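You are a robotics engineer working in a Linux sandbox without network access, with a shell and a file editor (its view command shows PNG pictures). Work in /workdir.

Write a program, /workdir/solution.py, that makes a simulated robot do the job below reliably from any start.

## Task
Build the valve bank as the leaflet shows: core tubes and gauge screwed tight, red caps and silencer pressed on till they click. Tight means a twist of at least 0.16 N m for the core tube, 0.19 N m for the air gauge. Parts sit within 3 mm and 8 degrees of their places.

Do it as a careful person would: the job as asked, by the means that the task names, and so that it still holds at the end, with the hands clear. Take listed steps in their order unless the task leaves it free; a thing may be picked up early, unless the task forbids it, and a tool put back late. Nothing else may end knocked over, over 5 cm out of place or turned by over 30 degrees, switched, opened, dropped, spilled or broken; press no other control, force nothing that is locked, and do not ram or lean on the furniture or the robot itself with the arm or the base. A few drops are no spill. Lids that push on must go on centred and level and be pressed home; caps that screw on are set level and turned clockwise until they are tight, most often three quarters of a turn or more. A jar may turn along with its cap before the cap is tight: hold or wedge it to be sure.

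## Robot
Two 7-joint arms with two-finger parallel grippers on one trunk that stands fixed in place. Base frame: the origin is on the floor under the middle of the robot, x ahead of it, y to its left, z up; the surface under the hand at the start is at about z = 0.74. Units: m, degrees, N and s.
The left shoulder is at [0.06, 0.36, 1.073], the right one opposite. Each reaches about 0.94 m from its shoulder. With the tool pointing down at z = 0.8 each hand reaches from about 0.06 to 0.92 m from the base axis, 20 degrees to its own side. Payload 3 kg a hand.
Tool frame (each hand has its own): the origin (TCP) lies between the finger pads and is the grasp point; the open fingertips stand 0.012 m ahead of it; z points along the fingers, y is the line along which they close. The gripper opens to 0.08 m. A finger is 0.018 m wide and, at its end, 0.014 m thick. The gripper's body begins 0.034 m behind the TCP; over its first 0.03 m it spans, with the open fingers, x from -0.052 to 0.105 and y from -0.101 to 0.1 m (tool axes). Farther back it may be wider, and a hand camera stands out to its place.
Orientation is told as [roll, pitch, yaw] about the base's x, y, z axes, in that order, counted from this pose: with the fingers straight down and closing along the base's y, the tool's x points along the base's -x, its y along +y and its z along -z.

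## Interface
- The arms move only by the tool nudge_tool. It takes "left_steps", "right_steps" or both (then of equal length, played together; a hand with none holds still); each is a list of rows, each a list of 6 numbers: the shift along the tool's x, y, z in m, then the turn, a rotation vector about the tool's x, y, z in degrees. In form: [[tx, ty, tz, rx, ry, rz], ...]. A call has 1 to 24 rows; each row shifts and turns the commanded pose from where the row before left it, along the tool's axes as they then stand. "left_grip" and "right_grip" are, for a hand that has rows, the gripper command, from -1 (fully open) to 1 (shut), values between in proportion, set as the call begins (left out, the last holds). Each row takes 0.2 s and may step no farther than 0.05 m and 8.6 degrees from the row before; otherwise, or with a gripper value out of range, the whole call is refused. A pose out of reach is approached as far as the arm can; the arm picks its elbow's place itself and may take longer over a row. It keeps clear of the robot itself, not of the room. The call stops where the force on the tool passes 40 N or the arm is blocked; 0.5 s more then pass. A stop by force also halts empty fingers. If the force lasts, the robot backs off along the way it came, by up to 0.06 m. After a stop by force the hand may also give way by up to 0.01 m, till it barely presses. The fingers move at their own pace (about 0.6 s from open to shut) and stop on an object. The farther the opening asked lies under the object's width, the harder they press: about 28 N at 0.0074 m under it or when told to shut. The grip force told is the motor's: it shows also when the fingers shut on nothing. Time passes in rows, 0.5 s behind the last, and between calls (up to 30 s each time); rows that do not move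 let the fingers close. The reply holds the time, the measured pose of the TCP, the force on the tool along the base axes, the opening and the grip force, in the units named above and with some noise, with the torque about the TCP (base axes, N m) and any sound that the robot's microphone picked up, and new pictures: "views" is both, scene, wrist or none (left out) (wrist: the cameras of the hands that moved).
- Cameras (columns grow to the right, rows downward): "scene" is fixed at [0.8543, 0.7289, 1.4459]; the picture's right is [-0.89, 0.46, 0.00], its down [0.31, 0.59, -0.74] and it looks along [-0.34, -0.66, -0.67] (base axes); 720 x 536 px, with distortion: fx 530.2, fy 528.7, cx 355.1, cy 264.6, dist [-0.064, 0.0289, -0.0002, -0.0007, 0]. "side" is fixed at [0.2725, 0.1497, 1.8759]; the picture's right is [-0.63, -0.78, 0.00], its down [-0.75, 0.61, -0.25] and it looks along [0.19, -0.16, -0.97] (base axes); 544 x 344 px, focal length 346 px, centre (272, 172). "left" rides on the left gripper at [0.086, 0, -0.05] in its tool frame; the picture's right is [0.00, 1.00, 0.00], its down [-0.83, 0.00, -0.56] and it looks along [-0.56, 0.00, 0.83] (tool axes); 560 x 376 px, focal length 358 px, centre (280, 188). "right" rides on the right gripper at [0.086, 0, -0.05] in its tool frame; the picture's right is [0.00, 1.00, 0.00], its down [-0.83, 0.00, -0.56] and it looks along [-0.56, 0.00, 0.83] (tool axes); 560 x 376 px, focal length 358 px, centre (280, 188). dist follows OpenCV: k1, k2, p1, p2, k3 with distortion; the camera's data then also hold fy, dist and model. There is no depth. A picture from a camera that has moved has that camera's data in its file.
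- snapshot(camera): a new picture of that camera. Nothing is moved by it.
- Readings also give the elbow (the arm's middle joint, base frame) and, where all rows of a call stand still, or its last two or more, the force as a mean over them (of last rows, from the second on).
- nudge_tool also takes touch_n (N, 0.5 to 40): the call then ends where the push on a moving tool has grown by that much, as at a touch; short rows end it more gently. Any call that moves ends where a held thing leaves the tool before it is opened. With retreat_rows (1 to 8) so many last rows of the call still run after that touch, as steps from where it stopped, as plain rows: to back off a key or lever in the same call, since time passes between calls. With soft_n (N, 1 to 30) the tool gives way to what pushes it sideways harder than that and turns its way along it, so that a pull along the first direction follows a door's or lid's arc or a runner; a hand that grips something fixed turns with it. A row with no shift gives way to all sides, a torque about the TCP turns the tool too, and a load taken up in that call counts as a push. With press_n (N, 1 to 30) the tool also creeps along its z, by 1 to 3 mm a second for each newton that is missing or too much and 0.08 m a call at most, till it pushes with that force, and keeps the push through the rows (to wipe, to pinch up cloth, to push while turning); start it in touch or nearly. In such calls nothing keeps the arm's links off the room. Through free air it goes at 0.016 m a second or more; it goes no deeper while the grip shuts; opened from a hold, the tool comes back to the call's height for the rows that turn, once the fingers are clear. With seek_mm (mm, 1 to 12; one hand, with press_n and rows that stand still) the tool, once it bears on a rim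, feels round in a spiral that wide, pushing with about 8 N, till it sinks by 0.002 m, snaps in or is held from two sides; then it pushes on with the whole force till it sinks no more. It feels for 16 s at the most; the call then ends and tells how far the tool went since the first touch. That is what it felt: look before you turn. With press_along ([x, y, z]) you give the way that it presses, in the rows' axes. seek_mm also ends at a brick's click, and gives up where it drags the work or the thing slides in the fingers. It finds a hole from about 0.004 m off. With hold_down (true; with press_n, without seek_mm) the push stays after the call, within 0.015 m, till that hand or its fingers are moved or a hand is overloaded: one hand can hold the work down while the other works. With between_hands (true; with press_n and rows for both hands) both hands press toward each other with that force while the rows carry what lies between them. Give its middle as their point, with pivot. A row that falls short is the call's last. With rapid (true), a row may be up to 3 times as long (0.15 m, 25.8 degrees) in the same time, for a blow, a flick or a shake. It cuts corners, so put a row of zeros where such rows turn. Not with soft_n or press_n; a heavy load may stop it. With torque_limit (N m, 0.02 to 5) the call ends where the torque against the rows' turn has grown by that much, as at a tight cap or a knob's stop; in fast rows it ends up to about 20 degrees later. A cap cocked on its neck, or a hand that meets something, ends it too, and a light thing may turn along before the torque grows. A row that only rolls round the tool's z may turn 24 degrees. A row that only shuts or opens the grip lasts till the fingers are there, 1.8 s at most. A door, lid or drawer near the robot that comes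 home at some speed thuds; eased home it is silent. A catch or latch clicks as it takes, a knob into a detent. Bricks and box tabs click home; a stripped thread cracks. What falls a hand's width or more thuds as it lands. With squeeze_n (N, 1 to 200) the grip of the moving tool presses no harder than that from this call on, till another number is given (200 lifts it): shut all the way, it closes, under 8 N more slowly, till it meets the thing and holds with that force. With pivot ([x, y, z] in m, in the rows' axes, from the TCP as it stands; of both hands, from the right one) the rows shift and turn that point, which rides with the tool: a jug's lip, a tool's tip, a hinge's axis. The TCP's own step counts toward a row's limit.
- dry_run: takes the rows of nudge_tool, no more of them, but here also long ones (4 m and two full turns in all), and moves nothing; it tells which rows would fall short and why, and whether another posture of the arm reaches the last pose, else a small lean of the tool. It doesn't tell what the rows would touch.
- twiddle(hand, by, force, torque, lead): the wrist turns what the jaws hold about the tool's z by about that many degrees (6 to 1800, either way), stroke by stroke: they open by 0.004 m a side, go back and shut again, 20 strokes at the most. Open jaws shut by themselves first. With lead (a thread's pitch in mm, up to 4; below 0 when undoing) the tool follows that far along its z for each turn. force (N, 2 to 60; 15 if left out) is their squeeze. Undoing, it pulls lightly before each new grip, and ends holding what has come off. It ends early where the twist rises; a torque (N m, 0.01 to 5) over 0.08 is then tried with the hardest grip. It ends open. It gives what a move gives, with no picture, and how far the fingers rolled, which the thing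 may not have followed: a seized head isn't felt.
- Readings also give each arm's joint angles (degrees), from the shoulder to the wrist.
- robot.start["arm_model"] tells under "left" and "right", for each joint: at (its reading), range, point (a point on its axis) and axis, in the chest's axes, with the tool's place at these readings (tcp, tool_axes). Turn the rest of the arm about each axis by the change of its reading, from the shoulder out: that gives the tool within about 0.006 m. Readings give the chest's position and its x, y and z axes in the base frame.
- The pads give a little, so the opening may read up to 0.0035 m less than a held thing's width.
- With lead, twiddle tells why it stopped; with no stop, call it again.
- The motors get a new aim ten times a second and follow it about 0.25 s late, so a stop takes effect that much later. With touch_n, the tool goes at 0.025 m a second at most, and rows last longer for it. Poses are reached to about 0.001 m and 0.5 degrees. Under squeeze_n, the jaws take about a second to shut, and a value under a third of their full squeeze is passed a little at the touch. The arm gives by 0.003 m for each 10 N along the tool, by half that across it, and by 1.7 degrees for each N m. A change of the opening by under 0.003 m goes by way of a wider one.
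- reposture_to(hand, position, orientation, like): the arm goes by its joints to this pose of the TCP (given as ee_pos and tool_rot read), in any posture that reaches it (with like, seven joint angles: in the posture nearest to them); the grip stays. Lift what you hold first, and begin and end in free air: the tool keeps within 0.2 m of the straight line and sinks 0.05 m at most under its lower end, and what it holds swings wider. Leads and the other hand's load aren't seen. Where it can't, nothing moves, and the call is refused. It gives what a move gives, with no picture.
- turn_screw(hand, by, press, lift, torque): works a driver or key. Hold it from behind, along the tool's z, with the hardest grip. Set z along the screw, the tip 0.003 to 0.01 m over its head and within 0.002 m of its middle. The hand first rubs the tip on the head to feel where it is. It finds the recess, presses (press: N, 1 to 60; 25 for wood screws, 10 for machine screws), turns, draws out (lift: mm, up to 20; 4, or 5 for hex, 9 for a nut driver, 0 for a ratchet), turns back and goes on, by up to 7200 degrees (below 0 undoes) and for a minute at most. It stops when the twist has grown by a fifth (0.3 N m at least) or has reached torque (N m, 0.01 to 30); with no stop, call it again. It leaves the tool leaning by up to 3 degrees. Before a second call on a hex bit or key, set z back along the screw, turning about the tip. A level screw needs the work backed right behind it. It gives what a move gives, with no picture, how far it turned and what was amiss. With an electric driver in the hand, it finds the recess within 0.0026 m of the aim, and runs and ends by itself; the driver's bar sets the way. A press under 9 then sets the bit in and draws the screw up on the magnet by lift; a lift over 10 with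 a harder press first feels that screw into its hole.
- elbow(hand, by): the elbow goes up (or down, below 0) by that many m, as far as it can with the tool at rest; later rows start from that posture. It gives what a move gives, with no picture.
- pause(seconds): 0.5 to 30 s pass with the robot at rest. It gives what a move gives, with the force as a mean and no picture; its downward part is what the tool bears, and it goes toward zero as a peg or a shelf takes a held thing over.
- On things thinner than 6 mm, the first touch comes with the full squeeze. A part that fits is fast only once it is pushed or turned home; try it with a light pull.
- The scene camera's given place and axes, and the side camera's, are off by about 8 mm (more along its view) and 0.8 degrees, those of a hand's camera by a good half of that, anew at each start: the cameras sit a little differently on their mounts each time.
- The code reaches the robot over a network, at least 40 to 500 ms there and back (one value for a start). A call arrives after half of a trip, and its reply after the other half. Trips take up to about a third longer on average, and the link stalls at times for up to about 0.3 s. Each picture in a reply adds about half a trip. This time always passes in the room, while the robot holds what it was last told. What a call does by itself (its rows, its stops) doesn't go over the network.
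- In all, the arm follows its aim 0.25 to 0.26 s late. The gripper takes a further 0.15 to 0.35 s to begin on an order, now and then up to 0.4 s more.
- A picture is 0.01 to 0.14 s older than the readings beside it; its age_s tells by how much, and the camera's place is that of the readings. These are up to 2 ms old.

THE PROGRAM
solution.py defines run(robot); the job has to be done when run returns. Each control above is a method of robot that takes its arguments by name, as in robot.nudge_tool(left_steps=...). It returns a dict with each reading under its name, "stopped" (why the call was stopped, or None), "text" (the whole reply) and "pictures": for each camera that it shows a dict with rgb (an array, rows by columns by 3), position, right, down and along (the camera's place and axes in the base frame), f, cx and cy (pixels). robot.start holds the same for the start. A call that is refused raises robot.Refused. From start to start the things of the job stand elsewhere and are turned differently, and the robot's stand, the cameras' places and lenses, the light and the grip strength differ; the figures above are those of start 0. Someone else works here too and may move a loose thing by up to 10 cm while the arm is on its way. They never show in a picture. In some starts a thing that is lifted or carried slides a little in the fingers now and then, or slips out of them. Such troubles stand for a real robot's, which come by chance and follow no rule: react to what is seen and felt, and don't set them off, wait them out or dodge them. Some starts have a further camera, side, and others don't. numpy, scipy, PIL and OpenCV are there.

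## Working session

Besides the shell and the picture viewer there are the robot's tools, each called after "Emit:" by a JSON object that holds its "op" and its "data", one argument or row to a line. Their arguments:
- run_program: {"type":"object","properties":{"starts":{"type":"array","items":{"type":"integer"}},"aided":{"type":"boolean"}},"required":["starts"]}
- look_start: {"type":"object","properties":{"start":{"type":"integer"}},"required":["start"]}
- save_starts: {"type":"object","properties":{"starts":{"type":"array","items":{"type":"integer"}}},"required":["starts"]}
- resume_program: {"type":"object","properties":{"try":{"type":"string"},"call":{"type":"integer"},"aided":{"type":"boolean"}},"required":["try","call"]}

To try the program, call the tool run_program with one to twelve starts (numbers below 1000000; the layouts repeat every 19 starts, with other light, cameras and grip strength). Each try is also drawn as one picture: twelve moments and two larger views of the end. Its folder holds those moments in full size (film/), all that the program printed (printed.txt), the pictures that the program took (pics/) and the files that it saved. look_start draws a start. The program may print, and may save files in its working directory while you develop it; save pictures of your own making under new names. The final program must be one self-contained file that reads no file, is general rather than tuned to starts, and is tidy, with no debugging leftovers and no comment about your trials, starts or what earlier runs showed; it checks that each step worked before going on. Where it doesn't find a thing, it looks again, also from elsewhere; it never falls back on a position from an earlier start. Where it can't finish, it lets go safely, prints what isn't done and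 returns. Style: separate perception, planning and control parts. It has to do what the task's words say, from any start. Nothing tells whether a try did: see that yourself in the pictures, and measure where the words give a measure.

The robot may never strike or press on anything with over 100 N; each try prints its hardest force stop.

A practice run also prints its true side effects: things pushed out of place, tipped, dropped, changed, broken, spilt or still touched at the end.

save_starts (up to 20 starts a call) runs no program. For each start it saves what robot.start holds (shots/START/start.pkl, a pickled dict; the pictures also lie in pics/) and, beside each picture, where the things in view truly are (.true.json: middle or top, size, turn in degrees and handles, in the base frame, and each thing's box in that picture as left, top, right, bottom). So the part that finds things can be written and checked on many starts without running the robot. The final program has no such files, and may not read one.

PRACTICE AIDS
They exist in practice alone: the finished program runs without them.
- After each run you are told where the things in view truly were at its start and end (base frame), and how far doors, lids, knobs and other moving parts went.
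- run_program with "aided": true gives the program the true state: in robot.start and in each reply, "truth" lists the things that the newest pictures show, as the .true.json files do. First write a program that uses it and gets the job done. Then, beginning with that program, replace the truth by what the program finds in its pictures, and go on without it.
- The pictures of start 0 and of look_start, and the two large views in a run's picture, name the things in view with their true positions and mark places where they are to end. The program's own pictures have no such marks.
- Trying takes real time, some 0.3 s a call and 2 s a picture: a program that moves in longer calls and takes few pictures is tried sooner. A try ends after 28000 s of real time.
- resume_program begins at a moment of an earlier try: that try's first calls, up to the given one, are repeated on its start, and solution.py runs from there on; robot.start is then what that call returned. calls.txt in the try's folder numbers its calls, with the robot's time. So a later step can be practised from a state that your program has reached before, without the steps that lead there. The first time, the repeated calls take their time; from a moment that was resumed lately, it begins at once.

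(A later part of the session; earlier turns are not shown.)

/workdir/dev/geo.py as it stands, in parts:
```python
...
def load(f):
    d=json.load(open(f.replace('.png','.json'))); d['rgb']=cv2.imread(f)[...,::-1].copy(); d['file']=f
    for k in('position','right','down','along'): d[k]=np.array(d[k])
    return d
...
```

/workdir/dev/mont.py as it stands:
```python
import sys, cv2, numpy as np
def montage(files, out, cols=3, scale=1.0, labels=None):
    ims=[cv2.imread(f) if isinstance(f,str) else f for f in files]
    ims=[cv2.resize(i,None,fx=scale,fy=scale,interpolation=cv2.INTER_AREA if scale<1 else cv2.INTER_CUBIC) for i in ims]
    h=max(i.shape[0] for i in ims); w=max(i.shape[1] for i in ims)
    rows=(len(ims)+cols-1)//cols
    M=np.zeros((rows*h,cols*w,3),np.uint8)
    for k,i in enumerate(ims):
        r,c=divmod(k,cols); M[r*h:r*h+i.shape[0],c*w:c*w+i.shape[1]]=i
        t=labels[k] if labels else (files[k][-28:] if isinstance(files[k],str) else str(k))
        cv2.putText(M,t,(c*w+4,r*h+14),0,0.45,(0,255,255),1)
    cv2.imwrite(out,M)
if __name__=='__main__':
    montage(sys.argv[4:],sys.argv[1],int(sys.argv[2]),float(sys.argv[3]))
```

```bash
cd /workdir; cat dev/e5.py; cat dev/ba2.py; ls shots/0 shots/0/pics; cat shots/0/pics/*left.json; cat shots/0/pics/*scene.true.json | head -c 2500
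```

```text
def where(g,c,name,near):
    r=g.r.snapshot(camera=c)
    L=[t for t in r['truth'] if t['name']==name]
    t=min(L,key=lambda t:np.hypot(t['centre'][0]-near[0],t['centre'][1]-near[1]))
    print('  at',t['name'],t['centre'],t['yaw'],t['tilt'],t['foot_top_z']); return t
def pick2(g,h,name,xy,z,yaw,w,pitch=0,sq=200,off=0):
    R=rot(yaw,pitch)
    g.move(h,[*xy,0.90]-R[:,2]*0.03,R,grip=op(w)); 
    t=where(g,h,name,xy); xy=np.array(t['centre'][:2])+off
    g.move(h,[*xy,z]-R[:,2]*0.06); g.move(h,[*xy,z]-R[:,2]*0.002,step=0.015); align(g,h,[*xy,z],n=1)
    g.still(h,grip=1,tag='grip',squeeze_n=sq,views='wrist'); where(g,'scene',name,xy)
    g.move(h,[*xy,0.88],tag='up',still=2); where(g,h,name,xy); 
    return xy
def s0(g):
    h='left'; S=[0.5683,0.0711]
    g.move(h,[0.5,0.3,0.95])
    pick2(g,h,'core tube',(0.672,0.436),0.774,0,0.05)
    insert(g,h,S,0.846,0.8135,yaw=70)
    for i in range(5):
        g.call('nudge_tool',left_steps=roll(300,24,0.001),torque_limit=0.12) ; g.show(h,'turn')
        stop=g.last['stopped']
        g.still(h,grip=op(0.028)); g.sync(h)
        y=g.last[h+'_tool_rot'][2]; y=y-360 if y>90 else y
        g.call('nudge_tool',left_steps=roll(y-70,24))
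        if stop: break
        g.still(h,grip=1)
    where(g,h,'core tube',S)
    for L in (0.12,0.16,0.2,0.24,0.28):
        g.still(h,grip=1); g.call('nudge_tool',left_steps=roll(24,2),torque_limit=L); g.show(h,'lim%.2f'%L); g.still(h,grip=op(0.028)); where(g,h,'core tube',S)
    for tq in (0.2,0.3):
        g.call('twiddle',hand=h,by=60,force=30,torque=tq,lead=1.0); g.show(h,'twiddle'); where(g,h,'core tube',S)
    g.still(h,grip=1); g.call('nudge_tool',left_steps=roll(-24,2),torque_limit=0.1); g.show(h,'undo.1'); where(g,h,'core tube',S)
    g.still(h,grip=op(0.028)); g.sync(h); g.move(h,[*S,0.90]); g.move(h,[*S,0.90],rot(-56))
    a=np.radians(-56); off=-0.0225*np.array([np.cos(a),np.sin(a)])
    pick2(g,h,'valve coil',(0.439,0.07),0.764,-56,0.05,off=off)
    insert(g,h,S,0.862,0.812)
    where(g,h,'valve coil',[0.59,0.071])
    g.still(h,grip=op(0.045)); g.move(h,[*S,0.90]); where(g,h,'valve coil',[0.59,0.071])
    pick2(g,h,'coil cap',(0.634,0.385),0.7535,0,0.05)
    insert(g,h,S,0.848,0.84)
    g.call('nudge_tool',left_steps=Z*6,press_n=12); g.show(h,'press'); g.sync(h)
    g.still(h,grip=op(0.045)); g.move(h,[*S,0.90]); where(g,h,'coil cap',S)
def s13(g):
    h='left'
    xy=pick2(g,h,'valve plunger',(0.718,0.403),0.7565,90,0.028,pitch=-35,off=np.array([0,-0.012]))
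    g.move(h,[0.6,0.3,0.95],rot(90,0)); where(g,h,'valve plunger',[0.6,0.3]); g.r.snapshot(camera='scene')
    g.move(h,[0.6,0.3,0.95],rot(0,0)); g.r.snapshot(camera='scene')
    g.move(h,[0.6,0.3,0.90],rot(0,55),tag='tilt'); where(g,h,'valve plunger',[0.6,0.3]); g.r.snapshot(camera='scene')
def s17(g):
    h='right'
    for p in (-10,-15,-20,-25,-30):
        try: r=g.r.dry_run(right_steps=[g.rows(h,[0.894,-0.343,0.774],rot(0,p),5,500)[0]]); print(p,r['text'][:300])
        except Exception as e: print(e)
    pick2(g,h,'core tube',(0.894,-0.343),0.778,0,0.05,pitch=-20)
    h='left'
    pick2(g,h,'valve plunger',(0.814,0.403),0.772,0,0.03,pitch=-15)
    g.move(h,[0.7,0.6,0.9],grip=-1)
    pick2(g,h,'core tube',(0.894,0.398),0.778,0,0.05,pitch=-30,sq=8)
def run(robot):
    g=Rig(robot); x=robot.start['left_ee_pos'][0]
    (s0 if abs(x-0.5188)<3e-4 else s13 if abs(x-0.6049)<3e-4 else s17)(g)
exec(open('dev/ba1.py').read().split('print(len(obs))')[0])
def tcp(p):
    o,R=campose(p); Rc=np.array([[0,1,0],[-0.8267,0,-0.5627],[-0.5627,0,0.8267]]).T
    Rt=R@Rc.T; return o-Rt@[0.086,0,-0.05],Rt
print([tcp(p)[0].round(4) for p in pics[:3]])
for mode in ('plain','tilt','fixed','fixedtilt'):
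    def res(v):
        cal=v[:6]; c=v[6:9]; yaw=v[9]; w=np.r_[v[10:12],0]*('tilt' in mode)
        if 'fixed' in mode: c=np.array([0.568,-0.020,v[8]]); yaw=0
        out=[]
        for k,j,uv,_ in obs:
            t=0.09-0.06*j; X=c+t*np.array([-np.sin(yaw),np.cos(yaw),0]); T=tcp(pics[k])[0]
            X=T+Rot.from_rotvec(w).apply(X-T)
            out.append(proj(pics[k],X,cal)[0]-uv)
        return np.concatenate(out)
    r=least_squares(res,np.r_[np.zeros(6),0.568,-0.02,0.779,0,0,0],loss='soft_l1',f_scale=0.3,x_scale=0.001)
    print(mode,np.round(r.x[:3]*1000,2),np.degrees(r.x[3:6]).round(2),(r.x[6:9]*1000).round(2),np.degrees(r.x[9:]).round(2),'rms',np.sqrt((r.fun**2).mean()).round(3),np.median(abs(r.fun)).round(3))
shots/0:
pics
start.pkl

shots/0/pics:
000_left.json
000_left.png
000_left.true.json
000_right.json
000_right.png
000_right.true.json
000_scene.json
000_scene.png
000_scene.true.json
000_side.json
000_side.png
000_side.true.json
{"position": [0.4329, 0.1252, 1.0641], "right": [-0.0024, 1.0, 0.0004], "down": [0.8267, 0.0017, 0.5627], "along": [0.5627, 0.0017, -0.8267], "f": 358.1, "cx": 280.0, "cy": 188.0, "age_s": 0.042}{"time_s": 0.0, "things": [{"name": "valve plunger", "centre": [0.451, 0.153, 0.759], "size": [0.012, 0.012, 0.038], "yaw": -157.0, "tilt": 0, "foot_top_z": [0.74, 0.778], "box": [405, 276, 413, 294]}, {"name": "valve coil", "centre": [0.439, 0.07, 0.757], "size": [0.03, 0.076, 0.034], "yaw": -146.0, "tilt": 0, "foot_top_z": [0.74, 0.774], "box": [373, 245, 413, 275]}, {"name": "valve plunger", "centre": [0.545, 0.445, 0.759], "size": [0.012, 0.012, 0.038], "yaw": 30.0, "tilt": 0, "foot_top_z": [0.74, 0.778], "box": [454, 420, 465, 440]}, {"name": "valve coil", "centre": [0.672, 0.038, 0.757], "size": [0.03, 0.076, 0.034], "yaw": 108.0,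 "tilt": 0, "foot_top_z": [0.74, 0.774], "box": [254, 270, 294, 308]}, {"name": "valve plunger", "centre": [0.477, -0.382, 0.759], "size": [0.012, 0.012, 0.038], "yaw": -116.0, "tilt": 0, "foot_top_z": [0.74, 0.778], "box": [285, 151, 291, 166]}, {"name": "valve coil", "centre": [0.676, -0.043, 0.757], "size": [0.03, 0.076, 0.034], "yaw": 34.0, "tilt": 0, "foot_top_z": [0.74, 0.774], "box": [239, 247, 277, 276]}, {"name": "valve plunger", "centre": [0.457, -0.181, 0.759], "size": [0.012, 0.012, 0.038], "yaw": -121.0, "tilt": 0, "foot_top_z": [0.74, 0.778], "box": [326, 188, 332, 204]}, {"name": "valve coil", "centre": [0.442, -0.061, 0.757], "size": [0.03, 0.076, 0.034], "yaw": -77.0, "tilt": 0, "foot_top_z": [0.74, 0.774], "box": [343, 207, 377, 237]}, {"name": "core tube", "centre": [0.403, 0.15, 0.767], "size": [0.03, 0.03, 0.054], "yaw": -141.0, "tilt": 0, "foot_top_z": [0.74, 0.794], "box": [421, 260, 437, 288]}, {"name": "coil cap", "centre": [0.697, 0.133, 0.747], "size": [0.024, 0.024, 0.014], "yaw": -126.0, "tilt": 0, "foot_top_z": [0.74, 0.754], "box": [276, 323, 290, 338]}, {"name": "core tube", "centre": [0.672, 0.436, 0.767], "size": [0.03, 0.03, 0.054], "yaw": -53.0, "tilt": 0, "foot_top_z": [0.74, 0.794], "box": [369, 448, 391, 479]}, {"name": "coil cap", "centre": [0.634, 0.385, 0.747], "size": [0.024, 0.024, 0.014], "yaw": 8.0, "tilt": 0, "foot_top_z": [0.74, 0.754], "box": [378, 419, 394, 437]}, {"name": "core tube", "centre": [0.711, -0.169, 0.767], "size": [0.03, 0.03, 0.054], "yaw": 17.0, "tilt": 0, "foot_top_z": [0.74, 0.794], "box": [217, 218, 232, 244]}, {"name": "coil cap", "centre": [0.387, -0.351, 0.747], "size": [0.024, 0.024, 0.014], "yaw": 133.0, "tilt": 0, "foot_top_z": [0.74, 0.754], "box": [320, 154, 331, 164]}, {"name": "core tube", "centre":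 [0.801, -0.415, 0.767], "size": [0.03, 0.03, 0.05
```

View /workdir/shots/0/pics/000_scene.png

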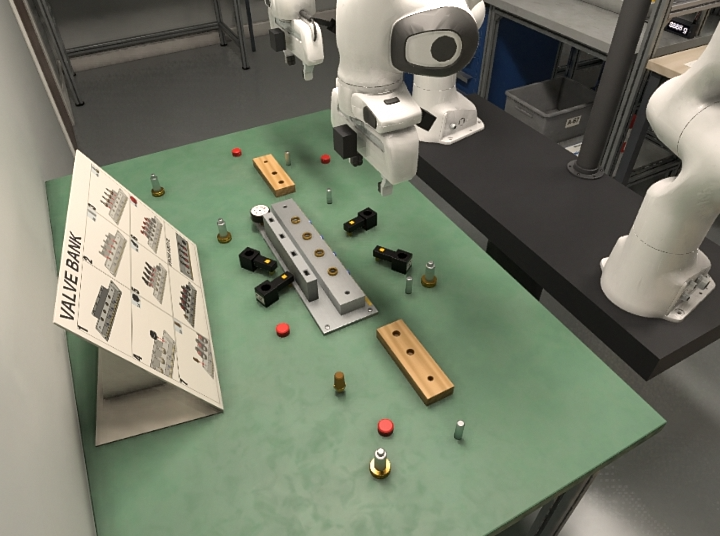

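```bash
cd /workdir; python3 dev/mont.py view/m1.png 4 0.62 shots/{1,2,3,4,5,6,7,8,9,10,11,12}/pics/000_scene.png; python3 - <<'E'
import pickle,numpy as np
from scipy.spatial.transform import Rotation as Rot
R0=np.diag([-1.,1.,-1.])
for s in range(19):
    d=pickle.load(open(f'shots/{s}/start.pkl','rb'))
    o=[]
    for h in('left','right'):
        p=d['pictures'][h]; r=d[h+'_tool_rot']; R=Rot.from_euler('xyz',r,degrees=True).as_matrix()@R0
        o.append(np.round((np.array(p['position'])-np.array(d[h+'_ee_pos'])-R@[0.086,0,-0.05])*1000,1))
        Rc=np.c_[p['right'],p['down'],p['along']]
        o.append(np.round(Rot.from_matrix(Rc@(R@np.array([[0,1,0],[-0.8267,0,-0.5627],[-0.5627,0,0.8267]]).T).T).as_rotvec(degrees=True),2))
    print(s,*o,d['pictures']['left']['f'],d['pictures']['right']['f'],'side' in d['pictures'],d['left_ee_pos'],d['right_ee_pos'])
print(d.keys()); print(d['text'])
E
```

```text
0 [0.1 0.7 0.7] [ 0.02 -0.    0.14] [-1.3 -0.1  0.5] [0.03 0.03 0.14] 358.1 358.1 True [0.5188, 0.1245, 1.0134] [0.4514, -0.3175, 1.0149]
1 [ 0.1 -0.7  0.9] [ 0.01 -0.02  0.06] [0.2 0.9 0.3] [-0.   -0.03  0.07] 358.1 358.1 True [0.5291, 0.023, 1.0347] [0.4446, -0.3385, 1.0785]
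2 [-0.4 -0.8  0.4] [0.03 0.14 0.1 ] [0.1 0.8 0.3] [0.02 0.14 0.11] 358.1 358.1 True [0.5148, 0.1303, 1.0999] [0.5976, -0.3575, 1.0897]
3 [-0.8  0.6  0.9] [-0.03 -0.09 -0.  ] [-0.3 -1.   0.1] [-0.04 -0.07 -0.02] 358.1 358.1 True [0.6107, 0.2936, 1.0138] [0.5804, -0.2168, 1.0497]
4 [0.4 0.5 0.9] [-0.   -0.06  0.02] [-1.   0.3  0.5] [ 0.   -0.06  0.02] 358.1 358.1 True [0.5876, 0.3483, 1.0578] [0.5318, -0.1751, 1.0588]
5 [ 0.1 -0.8  0.8] [0.03 0.1  0.02] [0.1 0.7 0.2] [0.03 0.09 0.01] 358.1 358.1 True [0.6669, 0.2073, 1.0849] [0.515, -0.2453, 1.0799]
6 [-0.6  0.7  0.9] [ 0.01 -0.02  0.04] [-0.8 -0.9  0.2] [0.02 0.02 0.05] 358.1 358.1 True [0.558, 0.0168, 1.0993] [0.5076, -0.4751, 1.0961]
7 [-0.2  0.7  1. ] [ 0.01 -0.04  0.05] [-0.9 -0.2  0.3] [-0.02 -0.02  0.03] 358.1 358.1 True [0.5163, 0.1151, 1.0871] [0.575, -0.3248, 1.0191]
8 [-0.8  0.7  0.4] [0.03 0.03 0.01] [-0.7 -0.7  0.3] [0.04 0.04 0.03] 358.1 358.1 True [0.5745, 0.1976, 1.0337] [0.5877, -0.2768, 1.1099]
9 [-0.2  0.7  0.8] [-0.01  0.03  0.1 ] [-0.7 -0.8  0.3] [-0.02  0.05  0.1 ] 358.1 358.1 True [0.6342, 0.2412, 1.0001] [0.518, -0.3369, 1.0631]
10 [-1.3 -0.1  0.7] [-0.02  0.1   0.11] [ 0.6 -0.7  0.4] [-0.04  0.1   0.12] 358.1 358.1 True [0.6509, 0.1841, 1.0824] [0.6175, -0.2385, 1.0982]
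11 [-0.9  0.7  0.7] [-0.03 -0.07 -0.06] [ 0.  -1.6  0.4] [-0.04 -0.04  0.03] 358.1 358.1 True [0.5351, 0.1933, 1.0738] [0.5025, -0.2588, 1.1063]
12 [-0.6 -0.8  0.9] [-0.03  0.06  0.07] [0.2 0.6 0.2] [-0.03  0.07  0.08] 358.1 358.1 True [0.5583, 0.2796, 1.1063] [0.602, -0.2586, 1.0837]
13 [-0.9 -0.5  0.8] [ 0.06  0.03 -0.03] [ 1.1 -0.2  0.3] [0.06 0.05 0.05] 358.1 358.1 True [0.6049, 0.2507, 1.0381] [0.5255, -0.1543, 1.0373]
14 [0.5 0.3 0.7] [0.   0.1  0.11] [-0.8  0.6  0.4] [0.02 0.1  0.1 ] 358.1 358.1 True [0.5476, 0.2159, 1.0486] [0.6406, -0.2251, 1.0117]
15 [-0.4  1.1  1.1] [-0.08  0.09 -0.04] [-0.8 -0.8  0.2] [-0.08  0.1  -0.05] 358.1 358.1 True [0.5187, 0.0999, 1.1032] [0.5233, -0.3553, 1.0748]
16 [-0.8  0.3  1. ] [ 0.06  0.19 -0.03] [-0.  -0.8  0.3] [ 0.08  0.19 -0.03] 358.1 358.1 True [0.5678, 0.173, 1.0707] [0.5555, -0.282, 1.0343]
17 [0.7 0.2 1. ] [-0.02  0.08  0.  ] [-1.2  0.5  0.3] [-0.03  0.08  0.01] 358.1 358.1 True [0.6034, 0.3032, 1.0365] [0.581, -0.1987, 1.0992]
18 [ 0.1 -0.7  0.8] [0.06 0.08 0.03] [0.4 1.1 0.2] [0.06 0.07 0.02] 358.1 358.1 True [0.5619, 0.0288, 1.067] [0.4638, -0.4619, 1.0801]
dict_keys(['stopped', 'text', 'time_s', 'left_ee_pos', 'left_tool_rot', 'left_ft_force', 'left_ft_torque', 'left_finger_gap', 'left_grip_force', 'left_joint angles', 'left_elbow', 'right_ee_pos', 'right_tool_rot', 'right_ft_force', 'right_ft_torque', 'right_finger_gap', 'right_grip_force', 'right_joint angles', 'right_elbow', 'chest position', 'chest axes', 'pictures', 'arm_model'])
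time_s: 0.0
left_ee_pos: [0.5619, 0.0288, 1.067]
left_tool_rot: [0.0, 0.0, 0.0]
left_ft_force: [-0.6, 0.1, 0.1]
left_ft_torque: [-0.02, 0.01, 0.01]
left_finger_gap: 0.0803
left_grip_force: 0.0
left_joint angles: [26.9, 9.4, 7.0, 107.1, -1.3, 63.5, 34.3]
left_elbow: [0.1764, 0.2923, 1.3716]
right_ee_pos: [0.4638, -0.4619, 1.0801]
right_tool_rot: [0.0, 0.0, 0.0]
right_ft_force: [-0.4, 0.0, 0.0]
right_ft_torque: [-0.02, -0.02, 0.0]
right_finger_gap: 0.08
right_grip_force: 0.1
right_joint angles: [-14.2, -23.3, 0.0, 141.5, 0.0, 61.8, -14.2]
right_elbow: [0.0117, -0.3459, 1.3955]
chest position: [0.0002, -0.0001, 1.0729]
chest axes: [[1.0, 0.0004, 0.0], [-0.0004, 1.0, 0.0], [0.0, 0.0, 1.0]]
```

```bash
cd /workdir; ls runs/003_start0 runs/008_start13; ls runs/008_start13/pics | head -40; head -20 runs/008_start13/calls.txt; head -30 runs/003_start0/printed.txt | cut -c1-250; cat dev/e1.py
```

```text
runs/003_start0:
calls.txt
film
film.png
log.pkl
pics
printed.txt
solution.py

runs/008_start13:
calls.txt
film
film.png
pics
printed.txt
solution.py
000_left.json
000_left.png
000_right.json
000_right.png
000_scene.json
000_scene.png
000_side.json
000_side.png
002_left.json
002_left.png
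007_left.json
007_left.png
008_scene.json
008_scene.png
010_left.json
010_left.png
012_left.json
012_left.png
013_scene.json
013_scene.png
015_scene.json
015_scene.png
017_left.json
017_left.png
018_scene.json
018_scene.png
1 3.0 s nudge_tool
2 3.1 s snapshot
3 4.4 s nudge_tool
4 5.9 s nudge_tool
5 6.7 s nudge_tool
6 7.8 s nudge_tool
7 7.9 s snapshot
8 9.5 s nudge_tool
9 9.6 s snapshot
10 11.4 s nudge_tool
11 11.5 s snapshot
12 11.5 s snapshot
13 14.6 s nudge_tool
14 14.6 s snapshot
15 16.6 s nudge_tool
16 16.7 s snapshot
17 16.7 s snapshot
move           t=1.3 p=[0.55, 0.0497, 0.9201] r=[0.1, 0.1, 0.1] F=[0.5, 0.8, 0.2] T=[-0.01, -0.03, 0.01] gap=0.0799 gf=0.2 stop=None []
zero           t=2.2 p=[0.5497, 0.0493, 0.9199] r=[0.0, 0.0, 0.1] F=[-0.1, -0.3, 0.3] T=[-0.03, -0.01, 0.02] gap=0.0799 gf=0.0 stop=None []
zero           t=3.1 p=[0.5497, 0.0493, 0.9199] r=[0.0, 0.0, 0.1] F=[1.1, 1.0, -0.2] T=[0.02, 0.01, 0.0] gap=0.0799 gf=0.1 stop=None []
zero           t=4.0 p=[0.5497, 0.0493, 0.9199] r=[0.0, 0.0, 0.1] F=[-0.8, -0.7, -0.1] T=[-0.02, 0.02, 0.02] gap=0.0799 gf=0.0 stop=None []
pause          t=5.7 p=[0.5497, 0.0493, 0.9199] r=[0.0, 0.0, 0.1] F=[0.8, 0.7, 0.2] T=[0.0, 0.0, 0.02] gap=0.0799 gf=0.1 stop=None []
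corr           t=6.6 p=[0.5502, 0.0502, 0.9199] r=[0.0, 0.0, 0.0] F=[-0.3, 0.4, -0.5] T=[-0.02, -0.02, -0.04] gap=0.0799 gf=0.1 stop=None []
corr           t=7.5 p=[0.5493, 0.0506, 0.92] r=[0.0, 0.0, 0.0] F=[0.3, 0.5, 0.4] T=[-0.02, 0.0, 0.01] gap=0.0799 gf=0.1 stop=None []
corr           t=8.5 p=[0.5508, 0.05, 0.9203] r=[0.0, 0.0, 0.0] F=[0.4, -0.7, 0.2] T=[0.0, 0.0, -0.02] gap=0.0799 gf=0.1 stop=None []
+0.3y          t=9.4 p=[0.5508, 0.05, 0.9203] r=[0.0, 0.0, 0.0] F=[-1.2, -0.3, -1.2] T=[0.02, 0.02, 0.0] gap=0.0799 gf=0.0 stop=None []
+0.3y          t=10.3 p=[0.5514, 0.0505, 0.9202] r=[0.0, 0.0, 0.0] F=[-0.5, 0.1, -0.2] T=[0.01, -0.03, 0.0] gap=0.0799 gf=0.0 stop=None []
+0.3y          t=11.2 p=[0.5513, 0.0505, 0.9202] r=[0.0, 0.0, 0.0] F=[-0.1, -0.1, 0.3] T=[-0.01, -0.05, 0.01] gap=0.0799 gf=0.0 stop=None []
+0.3y          t=12.1 p=[0.5513, 0.0505, 0.9202] r=[0.0, 0.0, 0.0] F=[-0.4, 0.6, 0.1] T=[-0.02, 0.01, 0.03] gap=0.0799 gf=0.0 stop=None []
-0.3y          t=13.0 p=[0.5503, 0.0512, 0.9202] r=[0.0, 0.0, 0.0] F=[0.2, 0.7, -0.5] T=[0.0, 0.03, 0.0] gap=0.0799 gf=0.0 stop=None []
-0.3y          t=13.9 p=[0.551, 0.0505, 0.9204] r=[0.0, 0.0, 0.0] F=[-0.3, -0.2, -0.6] T=[-0.03, 0.02, -0.02] gap=0.0799 gf=0.1 stop=None []
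-0.3y          t=14.8 p=[0.5508, 0.0495, 0.9201] r=[0.0, 0.0, 0.0] F=[0.2, 0.5, 0.2] T=[0.03, 0.01, -0.01] gap=0.0799 gf=0.1 stop=None []
-0.3y          t=15.7 p=[0.5508, 0.0496, 0.9201] r=[0.0, 0.0, 0.0] F=[-0.3, 0.4, -0.4] T=[0.0, -0.03, 0.0] gap=0.0799 gf=0.0 stop=None []
+1z            t=16.6 p=[0.5509, 0.0499, 0.9193] r=[0.0, 0.0, 0.0] F=[-0.3, -0.4, 1.2] T=[-0.05, 0.0, 0.0] gap=0.0799 gf=0.0 stop=None []
+1z            t=17.5 p=[0.5506, 0.0496, 0.918] r=[0.0, 0.0, 0.0] F=[-0.3, -0.6, -0.4] T=[-0.02, -0.02, 0.04] gap=0.0799 gf=0.0 stop=None []
+1z            t=18.4 p=[0.5506, 0.0498, 0.9169] r=[0.0, 0.0, 0.0] F=[0.2, 0.4, 0.4] T=[-0.02, -0.01, 0.02] gap=0.0799 gf=0.0 stop=None []
move           t=19.5 p=[0.5099, 0.0019, 0.9325] r=[0.1, -0.1, 0.1] F=[0.8, 0.1, 0.2] T=[-0.01, 0.02, 0.03] gap=0.0799 gf=0.1 stop=None []
settled        t=20.6 p=[0.51, 0.0019, 0.9325] r=[0.0, 0.0, 0.0] F=[0.7, 0.4, 1.7] T=[-0.01, -0.01, -0.01] gap=0.0799 gf=0.0 stop=None []
move           t=22.4 p=[0.607, -0.0022, 0.9367] r=[-0.3, 33.9, -0.3] F=[-0.1, -0.1, 0.2] T=[0.0, -0.02, 0.01] gap=0.0799 gf=0.0 stop=None []
settled        t=23.5 p=[0.607, -0.002, 0.936] r=[-0.2, 33.9, -0.2] F=[0.3, -0.4, 0.4] T=[-0.03, -0.03, -0.05] gap=0.0799 gf=0.2 stop=None []
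move           t=26.2 p=[0.5466, 0.0343, 0.9056] r=[0.0, 0.5, -60.2] F=[0.3, -0.1, 0.3] T=[-0.02, -0.01, 0.02] gap=0.0799 gf=0.1 stop=None []
settled        t=27.4 p=[0.5465, 0.0341, 0.9057] r=[0.1, 0.2, -60.0] F=[0.5, -1.1, 0.4] T=[0.0, 0.02, 0.03] gap=0.0799 gf=0.1 stop=None []
move           t=29.1 p=[0.5657, 0.0345, 0.8944] r=[-0.2, 10.2, -90.1] F=[-0.4, 0.3, 0.7] T=[-0.05, -0.01, 0.02] gap=0.0799 gf=0.1 stop=None []
settled        t=30.1 p=[0.5659, 0.0345, 0.8946] r=[-0.1, 10.1, -89.8] F=[-0.1, -0.4, 0.7] T=[-0.02, 0.04, 0.0] gap=0.0799 gf=0.0 stop=None []
move           t=32.2 p=[0.575, 0.0118, 0.9113] r=[0.0, 9.8, -130.3] F=[0.6, -0.2, -0.4] T=[0.01, 0.01, -0.02] gap=0.0799 gf=0.0 stop=None []
settled        t=33.3 p=[0.5746, 0.0115, 0.9114] r=[0.1, 9.8, -130.1] F=[0.2, 0.4, 0.3] T=[0.0, 0.0, 0.04] gap=0.0799 gf=0.1 stop=None []
move           t=35.6 p=[0.5543, -0.0007, 0.9114] r=[-0.3, 20.1, 179.9] F=[-0.2, -0.3, 0.3] T=[0.02, -0.03, 0.02] gap=0.0799 gf=0.0 stop=None []
def run(robot):
    g=Rig(robot)
    g.move('left',[0.66,0.03,0.99],rot(0,-25))
    print(g.last.keys()); 
    r=robot.snapshot(camera='left'); print(r.keys(), r['text'])
    for z,x in((0.97,0.80),(0.91,0.765),(0.85,0.73)):
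        for y in(0.13,0.03,-0.07):
            g.move('left',[x-0.02,y,z],rot(0,-25)); g.snap('left')
    g.move('left',[0.6,0.03,1.0],rot(0,0))
    for y in (0.12,0.04,-0.04,-0.12):
        g.move('left',[0.60,y,0.86],rot(0,0)); g.snap('left')
    g.move('left',[0.55,0.0,0.90],rot(0,20)); g.snap('left')
    g.move('left',[0.65,0.42,0.90],rot(0,0)); g.snap('left')
    g.move('left',[0.66,0.41,0.83],rot(0,0)); g.snap('left')
    g.move('left',[0.55,0.3,1.0],rot(0,0))
    g.save()
```

View /workdir/view/m1.png

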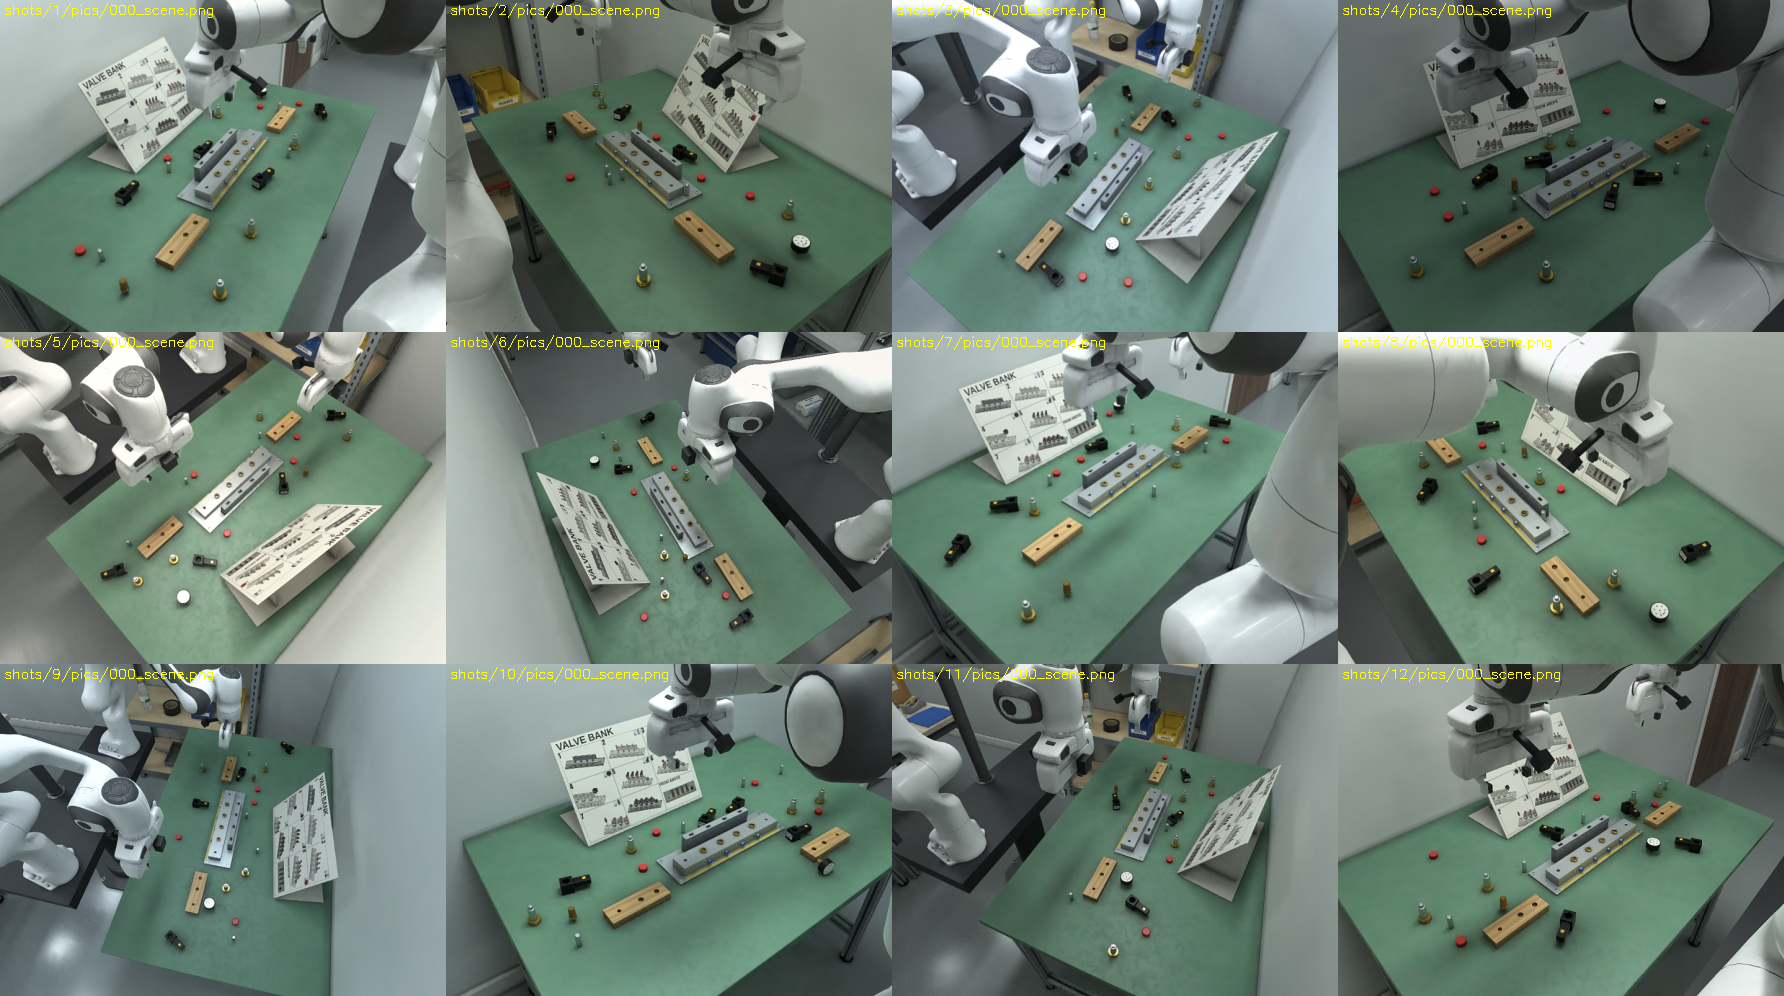

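```bash
cd /workdir; python3 - <<'E'
import pickle,numpy as np,json,glob,os
from scipy.spatial.transform import Rotation as Rot
R0=np.diag([-1.,1.,-1.])
for run in ('003_start0','004_start0','007_start0'):
  if not os.path.exists(f'runs/{run}/log.pkl'): continue
  log=pickle.load(open(f'runs/{run}/log.pkl','rb'))
  print(run,len(log),len(open(f'runs/{run}/calls.txt').readlines()))
  for f in sorted(glob.glob(f'runs/{run}/pics/*_left.json'))[:24]:
    n=int(os.path.basename(f)[:3]); p=json.load(open(f))
    if n==0 or n>len(log): continue
    k=n-1
    while not isinstance(log[k][2],dict) or 'left_ee_pos' not in log[k][2]: k-=1
    d=log[k][2]; r=d['left_tool_rot']; R=Rot.from_euler('xyz',r,degrees=True).as_matrix()@R0
    e=(np.array(p['position'])-np.array(d['left_ee_pos'])-R@[0.086,0,-0.05])*1000
    Rc=np.c_[p['right'],p['down'],p['along']]
    w=Rot.from_matrix(Rc@(R@np.array([[0,1,0],[-0.8267,0,-0.5627],[-0.5627,0,0.8267]]).T).T).as_rotvec(degrees=True)
    print(n,log[n-1][0],d['left_ee_pos'],r,'base',e.round(1),'tool',(R.T@e).round(1),w.round(2),d['chest position'],d['chest axes'][0])
E
```

```text
003_start0 56 56
24 nudge_tool [0.5466, 0.0343, 0.9056] [0.0, 0.5, -60.2] base [ -80.3 -106.    26.9] tool [ -51.9 -122.4  -27.3] [-0.23 -0.45 60.33] [-0.0, -0.0001, 1.073] [1.0, 0.0, 0.0]
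27 nudge_tool [0.5659, 0.0345, 0.8946] [-0.1, 10.1, -89.8] base [  -2.3 -111.6   67.6] tool [-98.   -2.9 -86.1] [18.58 18.73 88.32] [-0.0, -0.0001, 1.073] [1.0, 0.0, 0.0]
29 nudge_tool [0.5746, 0.0115, 0.9114] [0.1, 9.8, -130.1] base [-119.8   39.6  -18.4] tool [ -49.3 -117.2   10. ] [-10.13   0.87  70.03] [-0.0, -0.0001, 1.073] [1.0, 0.0, 0.0]
32 nudge_tool [0.5642, -0.0412, 0.9361] [0.2, 33.9, -90.0] base [  2.3 109.3 -65.8] tool [ 54.    1.9 115.6] [-23.71   0.24   0.37] [-0.0001, -0.0, 1.073] [1.0, 0.0, 0.0001]
34 nudge_tool [0.5387, -0.027, 0.9064] [-0.2, 0.2, 45.2] base [146.1 158.9  19.5] tool [-215.6    8.2  -20.3] [  10.26   10.66 -174.65] [-0.0, -0.0002, 1.073] [1.0, 0.0, 0.0]
37 nudge_tool [0.5685, 0.0388, 0.9129] [0.0, 19.9, 74.9] base [66.1 22.2 -1. ] tool [-36.7 -58.1 -12.2] [-5.0000e-02 -3.4000e-01  1.0523e+02] [-0.0, -0.0001, 1.073] [1.0, 0.0, 0.0]
39 nudge_tool [0.5094, 0.0609, 0.8797] [-0.2, -14.8, 0.2] base [151.2 -57.4 120.6] tool [-176.8  -58.2  -77.8] [ 38.46  37.82 -84.42] [-0.0, -0.0001, 1.073] [1.0, 0.0, 0.0]
42 nudge_tool [0.6096, 0.0802, 0.8698] [0.1, 33.9, -0.3] base [ -88.2 -167.6   -1.6] tool [  71.6 -168.2   49.7] [ 12.96 -31.99  44.31] [-0.0001, -0.0003, 1.073] [1.0, 0.0001, 0.0001]
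45 nudge_tool [0.6079, -0.0806, 0.8694] [-0.2, 34.1, 0.1] base [-12.5  58.2  30.8] tool [ 27.5  58.2 -18.7] [  9.41 -11.94  74.41] [-0.0, -0.0001, 1.073] [1.0, 0.0, 0.0]
48 nudge_tool [0.5675, 0.0318, 0.8389] [0.1, 0.1, 0.2] base [-68.2  29.9  17.5] tool [ 68.1  30.2 -17.3] [ -0.22 -14.92   0.09] [-0.0003, -0.0, 1.073] [1.0, 0.0, 0.0003]
50 nudge_tool [0.5657, 0.0298, 0.848] [0.0, -0.2, 0.2] base [-67.7 -89.1   7.9] tool [ 68.  -88.9  -8.1] [  0.32 -14.85   0.06] [0.0003, -0.0002, 1.073] [1.0, 0.0, -0.0002]
53 nudge_tool [0.6104, 0.0007, 0.849] [0.0, -0.1, 0.1] base [42.7 80.9 61.4] tool [-42.9  80.8 -61.3] [ 0.35 33.91 -0.25] [0.0002, -0.0001, 1.073] [1.0, 0.0, -0.0002]
55 nudge_tool [0.518, 0.2572, 0.774] [0.0, 0.1, -0.1] base [ 133.  -336.9  135.6] tool [-133.4 -336.7 -135.9] [-0.16 33.97  0.33] [-0.0, -0.0001, 1.073] [1.0, 0.0, 0.0]
004_start0 23 23
3 nudge_tool [0.4518, 0.1537, 0.8176] [0.0, 0.0, 0.1] base [-0.2  1.   0.4] tool [ 0.2  1.  -0.4] [0.03 0.03 0.06] [-0.0, -0.0001, 1.073] [1.0, -0.0001, 0.0001]
4 nudge_tool [0.4514, 0.1532, 0.7759] [0.0, 0.0, 0.0] base [-0.2  0.9  0.4] tool [ 0.2  0.9 -0.4] [ 0.02 -0.    0.13] [-0.0, -0.0001, 1.073] [1.0, 0.0, 0.0]
6 nudge_tool [0.4507, 0.1534, 0.8925] [0.0, 0.0, 0.0] base [   0.5    0.7 -116.2] tool [ -0.5   0.7 116.2] [ 0.05 -0.01  0.13] [-0.0, -0.0001, 1.073] [1.0, 0.0, 0.0]
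7 nudge_tool [0.5687, 0.0717, 0.8914] [0.0, 0.0, 0.0] base [-118.1   82.3    1.9] tool [118.1  82.3  -1.9] [0.03 0.02 0.14] [-0.0001, -0.0, 1.073] [1.0, 0.0, 0.0001]
9 nudge_tool [0.5682, 0.0701, 0.8039] [0.0, 0.0, 0.0] base [-0.8  2.6 19.4] tool [  0.8   2.6 -19.4] [-0.   -0.02  0.12] [-0.0, -0.0001, 1.073] [1.0, 0.0, 0.0]
11 nudge_tool [0.5677, 0.0705, 0.8778] [0.0, 0.0, 0.1] base [  0.1   0.7 -73.2] tool [-0.1  0.6 73.2] [0.03 0.   0.04] [0.0002, -0.0002, 1.073] [1.0, 0.0, -0.0002]
13 nudge_tool [0.4026, 0.1486, 0.8987] [-0.1, -0.2, 0.0] base [165.4 -77.5 -19.9] tool [-165.3  -77.5   20.6] [0.11 0.2  0.13] [0.0002, -0.0002, 1.073] [1.0, 0.0001, -0.0002]
17 nudge_tool [0.4029, 0.1497, 0.8904] [0.0, 0.0, 0.1] base [ -1.3  -0.2 -75.9] tool [ 1.3 -0.2 75.9] [0.04 0.03 0.01] [-0.0001, -0.0001, 1.073] [1.0, 0.0, 0.0001]
18 nudge_tool [0.5665, 0.0706, 0.8915] [0.0, 0.0, 0.0] base [-164.    80.3 -115.2] tool [164.   80.3 115.2] [0.02 0.   0.15] [-0.0002, -0.0, 1.073] [1.0, 0.0, 0.0002]
19 nudge_tool [0.5665, 0.072, 0.8506] [0.0, 0.0, 0.0] base [-164.    78.9  -74.3] tool [164.   78.9  74.3] [ 0.02 -0.02  0.15] [-0.0001, -0.0001, 1.073] [1.0, 0.0, 0.0001]
21 twiddle [0.5681, 0.0702, 0.8134] [0.0, -0.2, 179.9] base [-337.3   80.3   78. ] tool [-337.7  -79.7  -76.8] [-3.0000e-01  1.0000e-02 -1.7976e+02] [-0.0, -0.0001, 1.073] [1.0, 0.0, 0.0]
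23 nudge_tool [0.5688, 0.0689, 0.8806] [0.0, -0.2, 179.9] base [-174.6    4.1  -29.1] tool [-174.5   -3.7   29.7] [-2.6000e-01 -2.0000e-02 -1.7979e+02] [-0.0001, -0.0001, 1.073] [1.0, 0.0, 0.0001]
007_start0 243 250
3 nudge_tool [0.4519, 0.1532, 0.8188] [0.0, 0.0, 0.1] base [-0.2  1.   0.5] tool [ 0.2  1.  -0.5] [0.04 0.05 0.06] [-0.0001, -0.0, 1.073] [1.0, 0.0, 0.0001]
7 nudge_tool [0.4509, 0.1524, 0.9005] [0.0, 0.0, 0.0] base [   0.3    1.5 -122.8] tool [ -0.3   1.5 122.8] [0.01 0.01 0.14] [-0.0001, -0.0001, 1.073] [1.0, 0.0, 0.0001]
8 nudge_tool [0.5687, 0.0717, 0.9005] [0.0, 0.0, 0.0] base [-118.    81.6    0.8] tool [118.   81.6  -0.8] [ 0.02 -0.    0.14] [-0.0002, -0.0, 1.073] [1.0, 0.0, 0.0002]
14 nudge_tool [0.5672, 0.0704, 0.8789] [0.0, 0.0, 0.0] base [  0.8   1.3 -55.7] tool [-0.8  1.3 55.7] [0.   0.   0.13] [0.0002, -0.0001, 1.073] [1.0, 0.0, -0.0001]
15 nudge_tool [0.5684, 0.0702, 0.8991] [0.0, 0.0, 0.0] base [ -0.6   1.  -93.4] tool [ 0.6  1.  93.4] [ 0.01 -0.02  0.11] [0.0001, -0.0001, 1.073] [1.0, 0.0, -0.0001]
22 nudge_tool [0.4031, 0.1504, 0.7742] [0.0, 0.0, 0.0] base [ 0.2 -0.9 39.5] tool [ -0.2  -0.9 -39.5] [ 0.   -0.02  0.13] [-0.0, -0.0001, 1.073] [1.0, 0.0, 0.0]
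28 nudge_tool [0.5679, 0.0718, 0.8184] [0.0, 0.0, 0.1] base [-164.9   79.3  -43.4] tool [164.8  79.5  43.4] [ 0.01 -0.03  0.03] [-0.0, -0.0001, 1.073] [1.0, 0.0, 0.0]
29 nudge_tool [0.5686, 0.0732, 0.8184] [-0.4, -0.3, -0.5] base [-166.6   74.9   82.3] tool [166.9  72.9 -83.6] [0.41 0.27 0.62] [-0.0002, -0.0002, 1.073] [1.0, 0.0, 0.0002]
35 nudge_tool [0.5677, 0.0736, 0.8146] [-0.1, 0.4, 100.0] base [-100.1   83.1   31.3] tool [-99.   84.1 -32.1] [  0.43  -0.22 -99.86] [-0.0001, -0.0002, 1.073] [1.0, 0.0, 0.0001]
36 snapshot [0.5677, 0.0736, 0.8146] [-0.1, 0.4, 100.0] base [-100.9   83.2    3.5] tool [-99.4  84.9  -4.3] [  0.43  -0.21 -99.85] [-0.0001, -0.0002, 1.073] [1.0, 0.0, 0.0001]
41 snapshot [0.5679, 0.0733, 0.8126] [0.1, 0.2, 100.1] base [0.7 1.5 6.5] tool [-1.3 -0.9 -6.5] [-0.17 -0.2  -0.12] [-0.0002, -0.0002, 1.073] [1.0, 0.0, 0.0002]
48 nudge_tool [0.5689, 0.0766, 0.8085] [-0.2, -0.1, 0.7] base [100.5 -86.3   7.3] tool [-99.4 -87.6  -6.8] [-0.33  0.5  99.39] [0.0002, -0.0001, 1.073] [1.0, 0.0, -0.0002]
54 nudge_tool [0.5682, 0.0723, 0.8081] [-0.5, -0.2, 0.1] base [101.6 -83.5   5.9] tool [-101.4  -83.7   -4.8] [2.0000e-02 8.0000e-01 1.0008e+02] [-0.0, -0.0003, 1.073] [1.0, 0.0, 0.0]
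61 snapshot [0.5675, 0.0723, 0.8078] [-0.1, 0.1, 100.2] base [0.1 1.6 5.1] tool [-1.5 -0.4 -5.1] [-0.41 -0.07 -0.16] [-0.0001, -0.0002, 1.073] [1.0, 0.0, 0.0001]
67 nudge_tool [0.5686, 0.0719, 0.8058] [-0.7, 0.0, -0.9] base [100.5 -84.7   4.8] tool [-101.8  -83.1   -3.8] [7.00e-02 7.60e-01 1.01e+02] [-0.0, -0.0003, 1.073] [1.0, 0.0, 0.0]
74 snapshot [0.5674, 0.0726, 0.8065] [-0.4, -0.4, -48.1] base [  73.5 -147.9    3.7] tool [-159.2  -44.1   -2.3] [-3.0000e-02  1.3200e+00  1.4842e+02] [-0.0001, -0.0003, 1.073] [1.0, 0.0, 0.0001]
80 nudge_tool [0.5672, 0.0726, 0.8059] [-0.2, -0.3, -47.9] base [  73.9 -148.8    3.1] tool [-160.   -44.9   -2.1] [ -0.2    0.54 148.14] [-0.0, -0.0001, 1.073] [1.0, 0.0, 0.0]
90 nudge_tool [0.5676, 0.0721, 0.8059] [-0.2, -0.4, -48.0] base [0.9 2.1 1.9] tool [ 0.9  2.1 -1.9] [ 0.2   0.21 -0.77] [-0.0, -0.0001, 1.073] [1.0, 0.0, 0.0]
96 nudge_tool [0.5708, 0.0751, 0.8992] [-0.2, -0.2, -47.9] base [ -3.1  -0.9 -92.4] tool [ 1.7 -2.5 92.4] [-0.22  0.05 -0.11] [0.0002, -0.0001, 1.073] [1.0, 0.0, -0.0002]
102 nudge_tool [0.4244, 0.089, 0.7668] [0.0, 0.1, -56.3] base [132.7 -22.2  39. ] tool [-92.   98.1 -39.2] [-0.41 -0.08  8.48] [-0.0, -0.0001, 1.073] [1.0, 0.0, 0.0]
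108 snapshot [0.4259, 0.0894, 0.9003] [0.0, 0.2, -56.3] base [131.6 -22.6 -94.4] tool [-92.2  97.   94.1] [-0.6  -0.    8.21] [-0.0, -0.0001, 1.073] [1.0, 0.0, 0.0]
114 nudge_tool [0.5684, 0.071, 0.8598] [-0.1, 0.0, -0.4] base [ 27.6  66.3 -54. ] tool [-27.1  66.6  53.9] [ -0.15  -0.35 -47.55] [-0.0, -0.0001, 1.073] [1.0, 0.0, 0.0]
120 snapshot [0.5685, 0.0708, 0.8989] [-0.2, -5.4, 0.2] base [ 31.2  67.2 -83.9] tool [-23.4  67.4  86.2] [  2.2    4.9  -47.97] [0.0001, -0.0001, 1.073] [1.0, 0.0, -0.0001]
```

```bash
cd /workdir; python3 dev/mont.py view/m2.png 3 1.0 shots/2/pics/000_left.png shots/5/pics/000_left.png shots/8/pics/000_left.png shots/15/pics/000_left.png shots/10/pics/000_right.png shots/18/pics/000_left.png shots/4/pics/000_right.png shots/17/pics/000_right.png shots/13/pics/000_left.png
```

```text
(no output)
```

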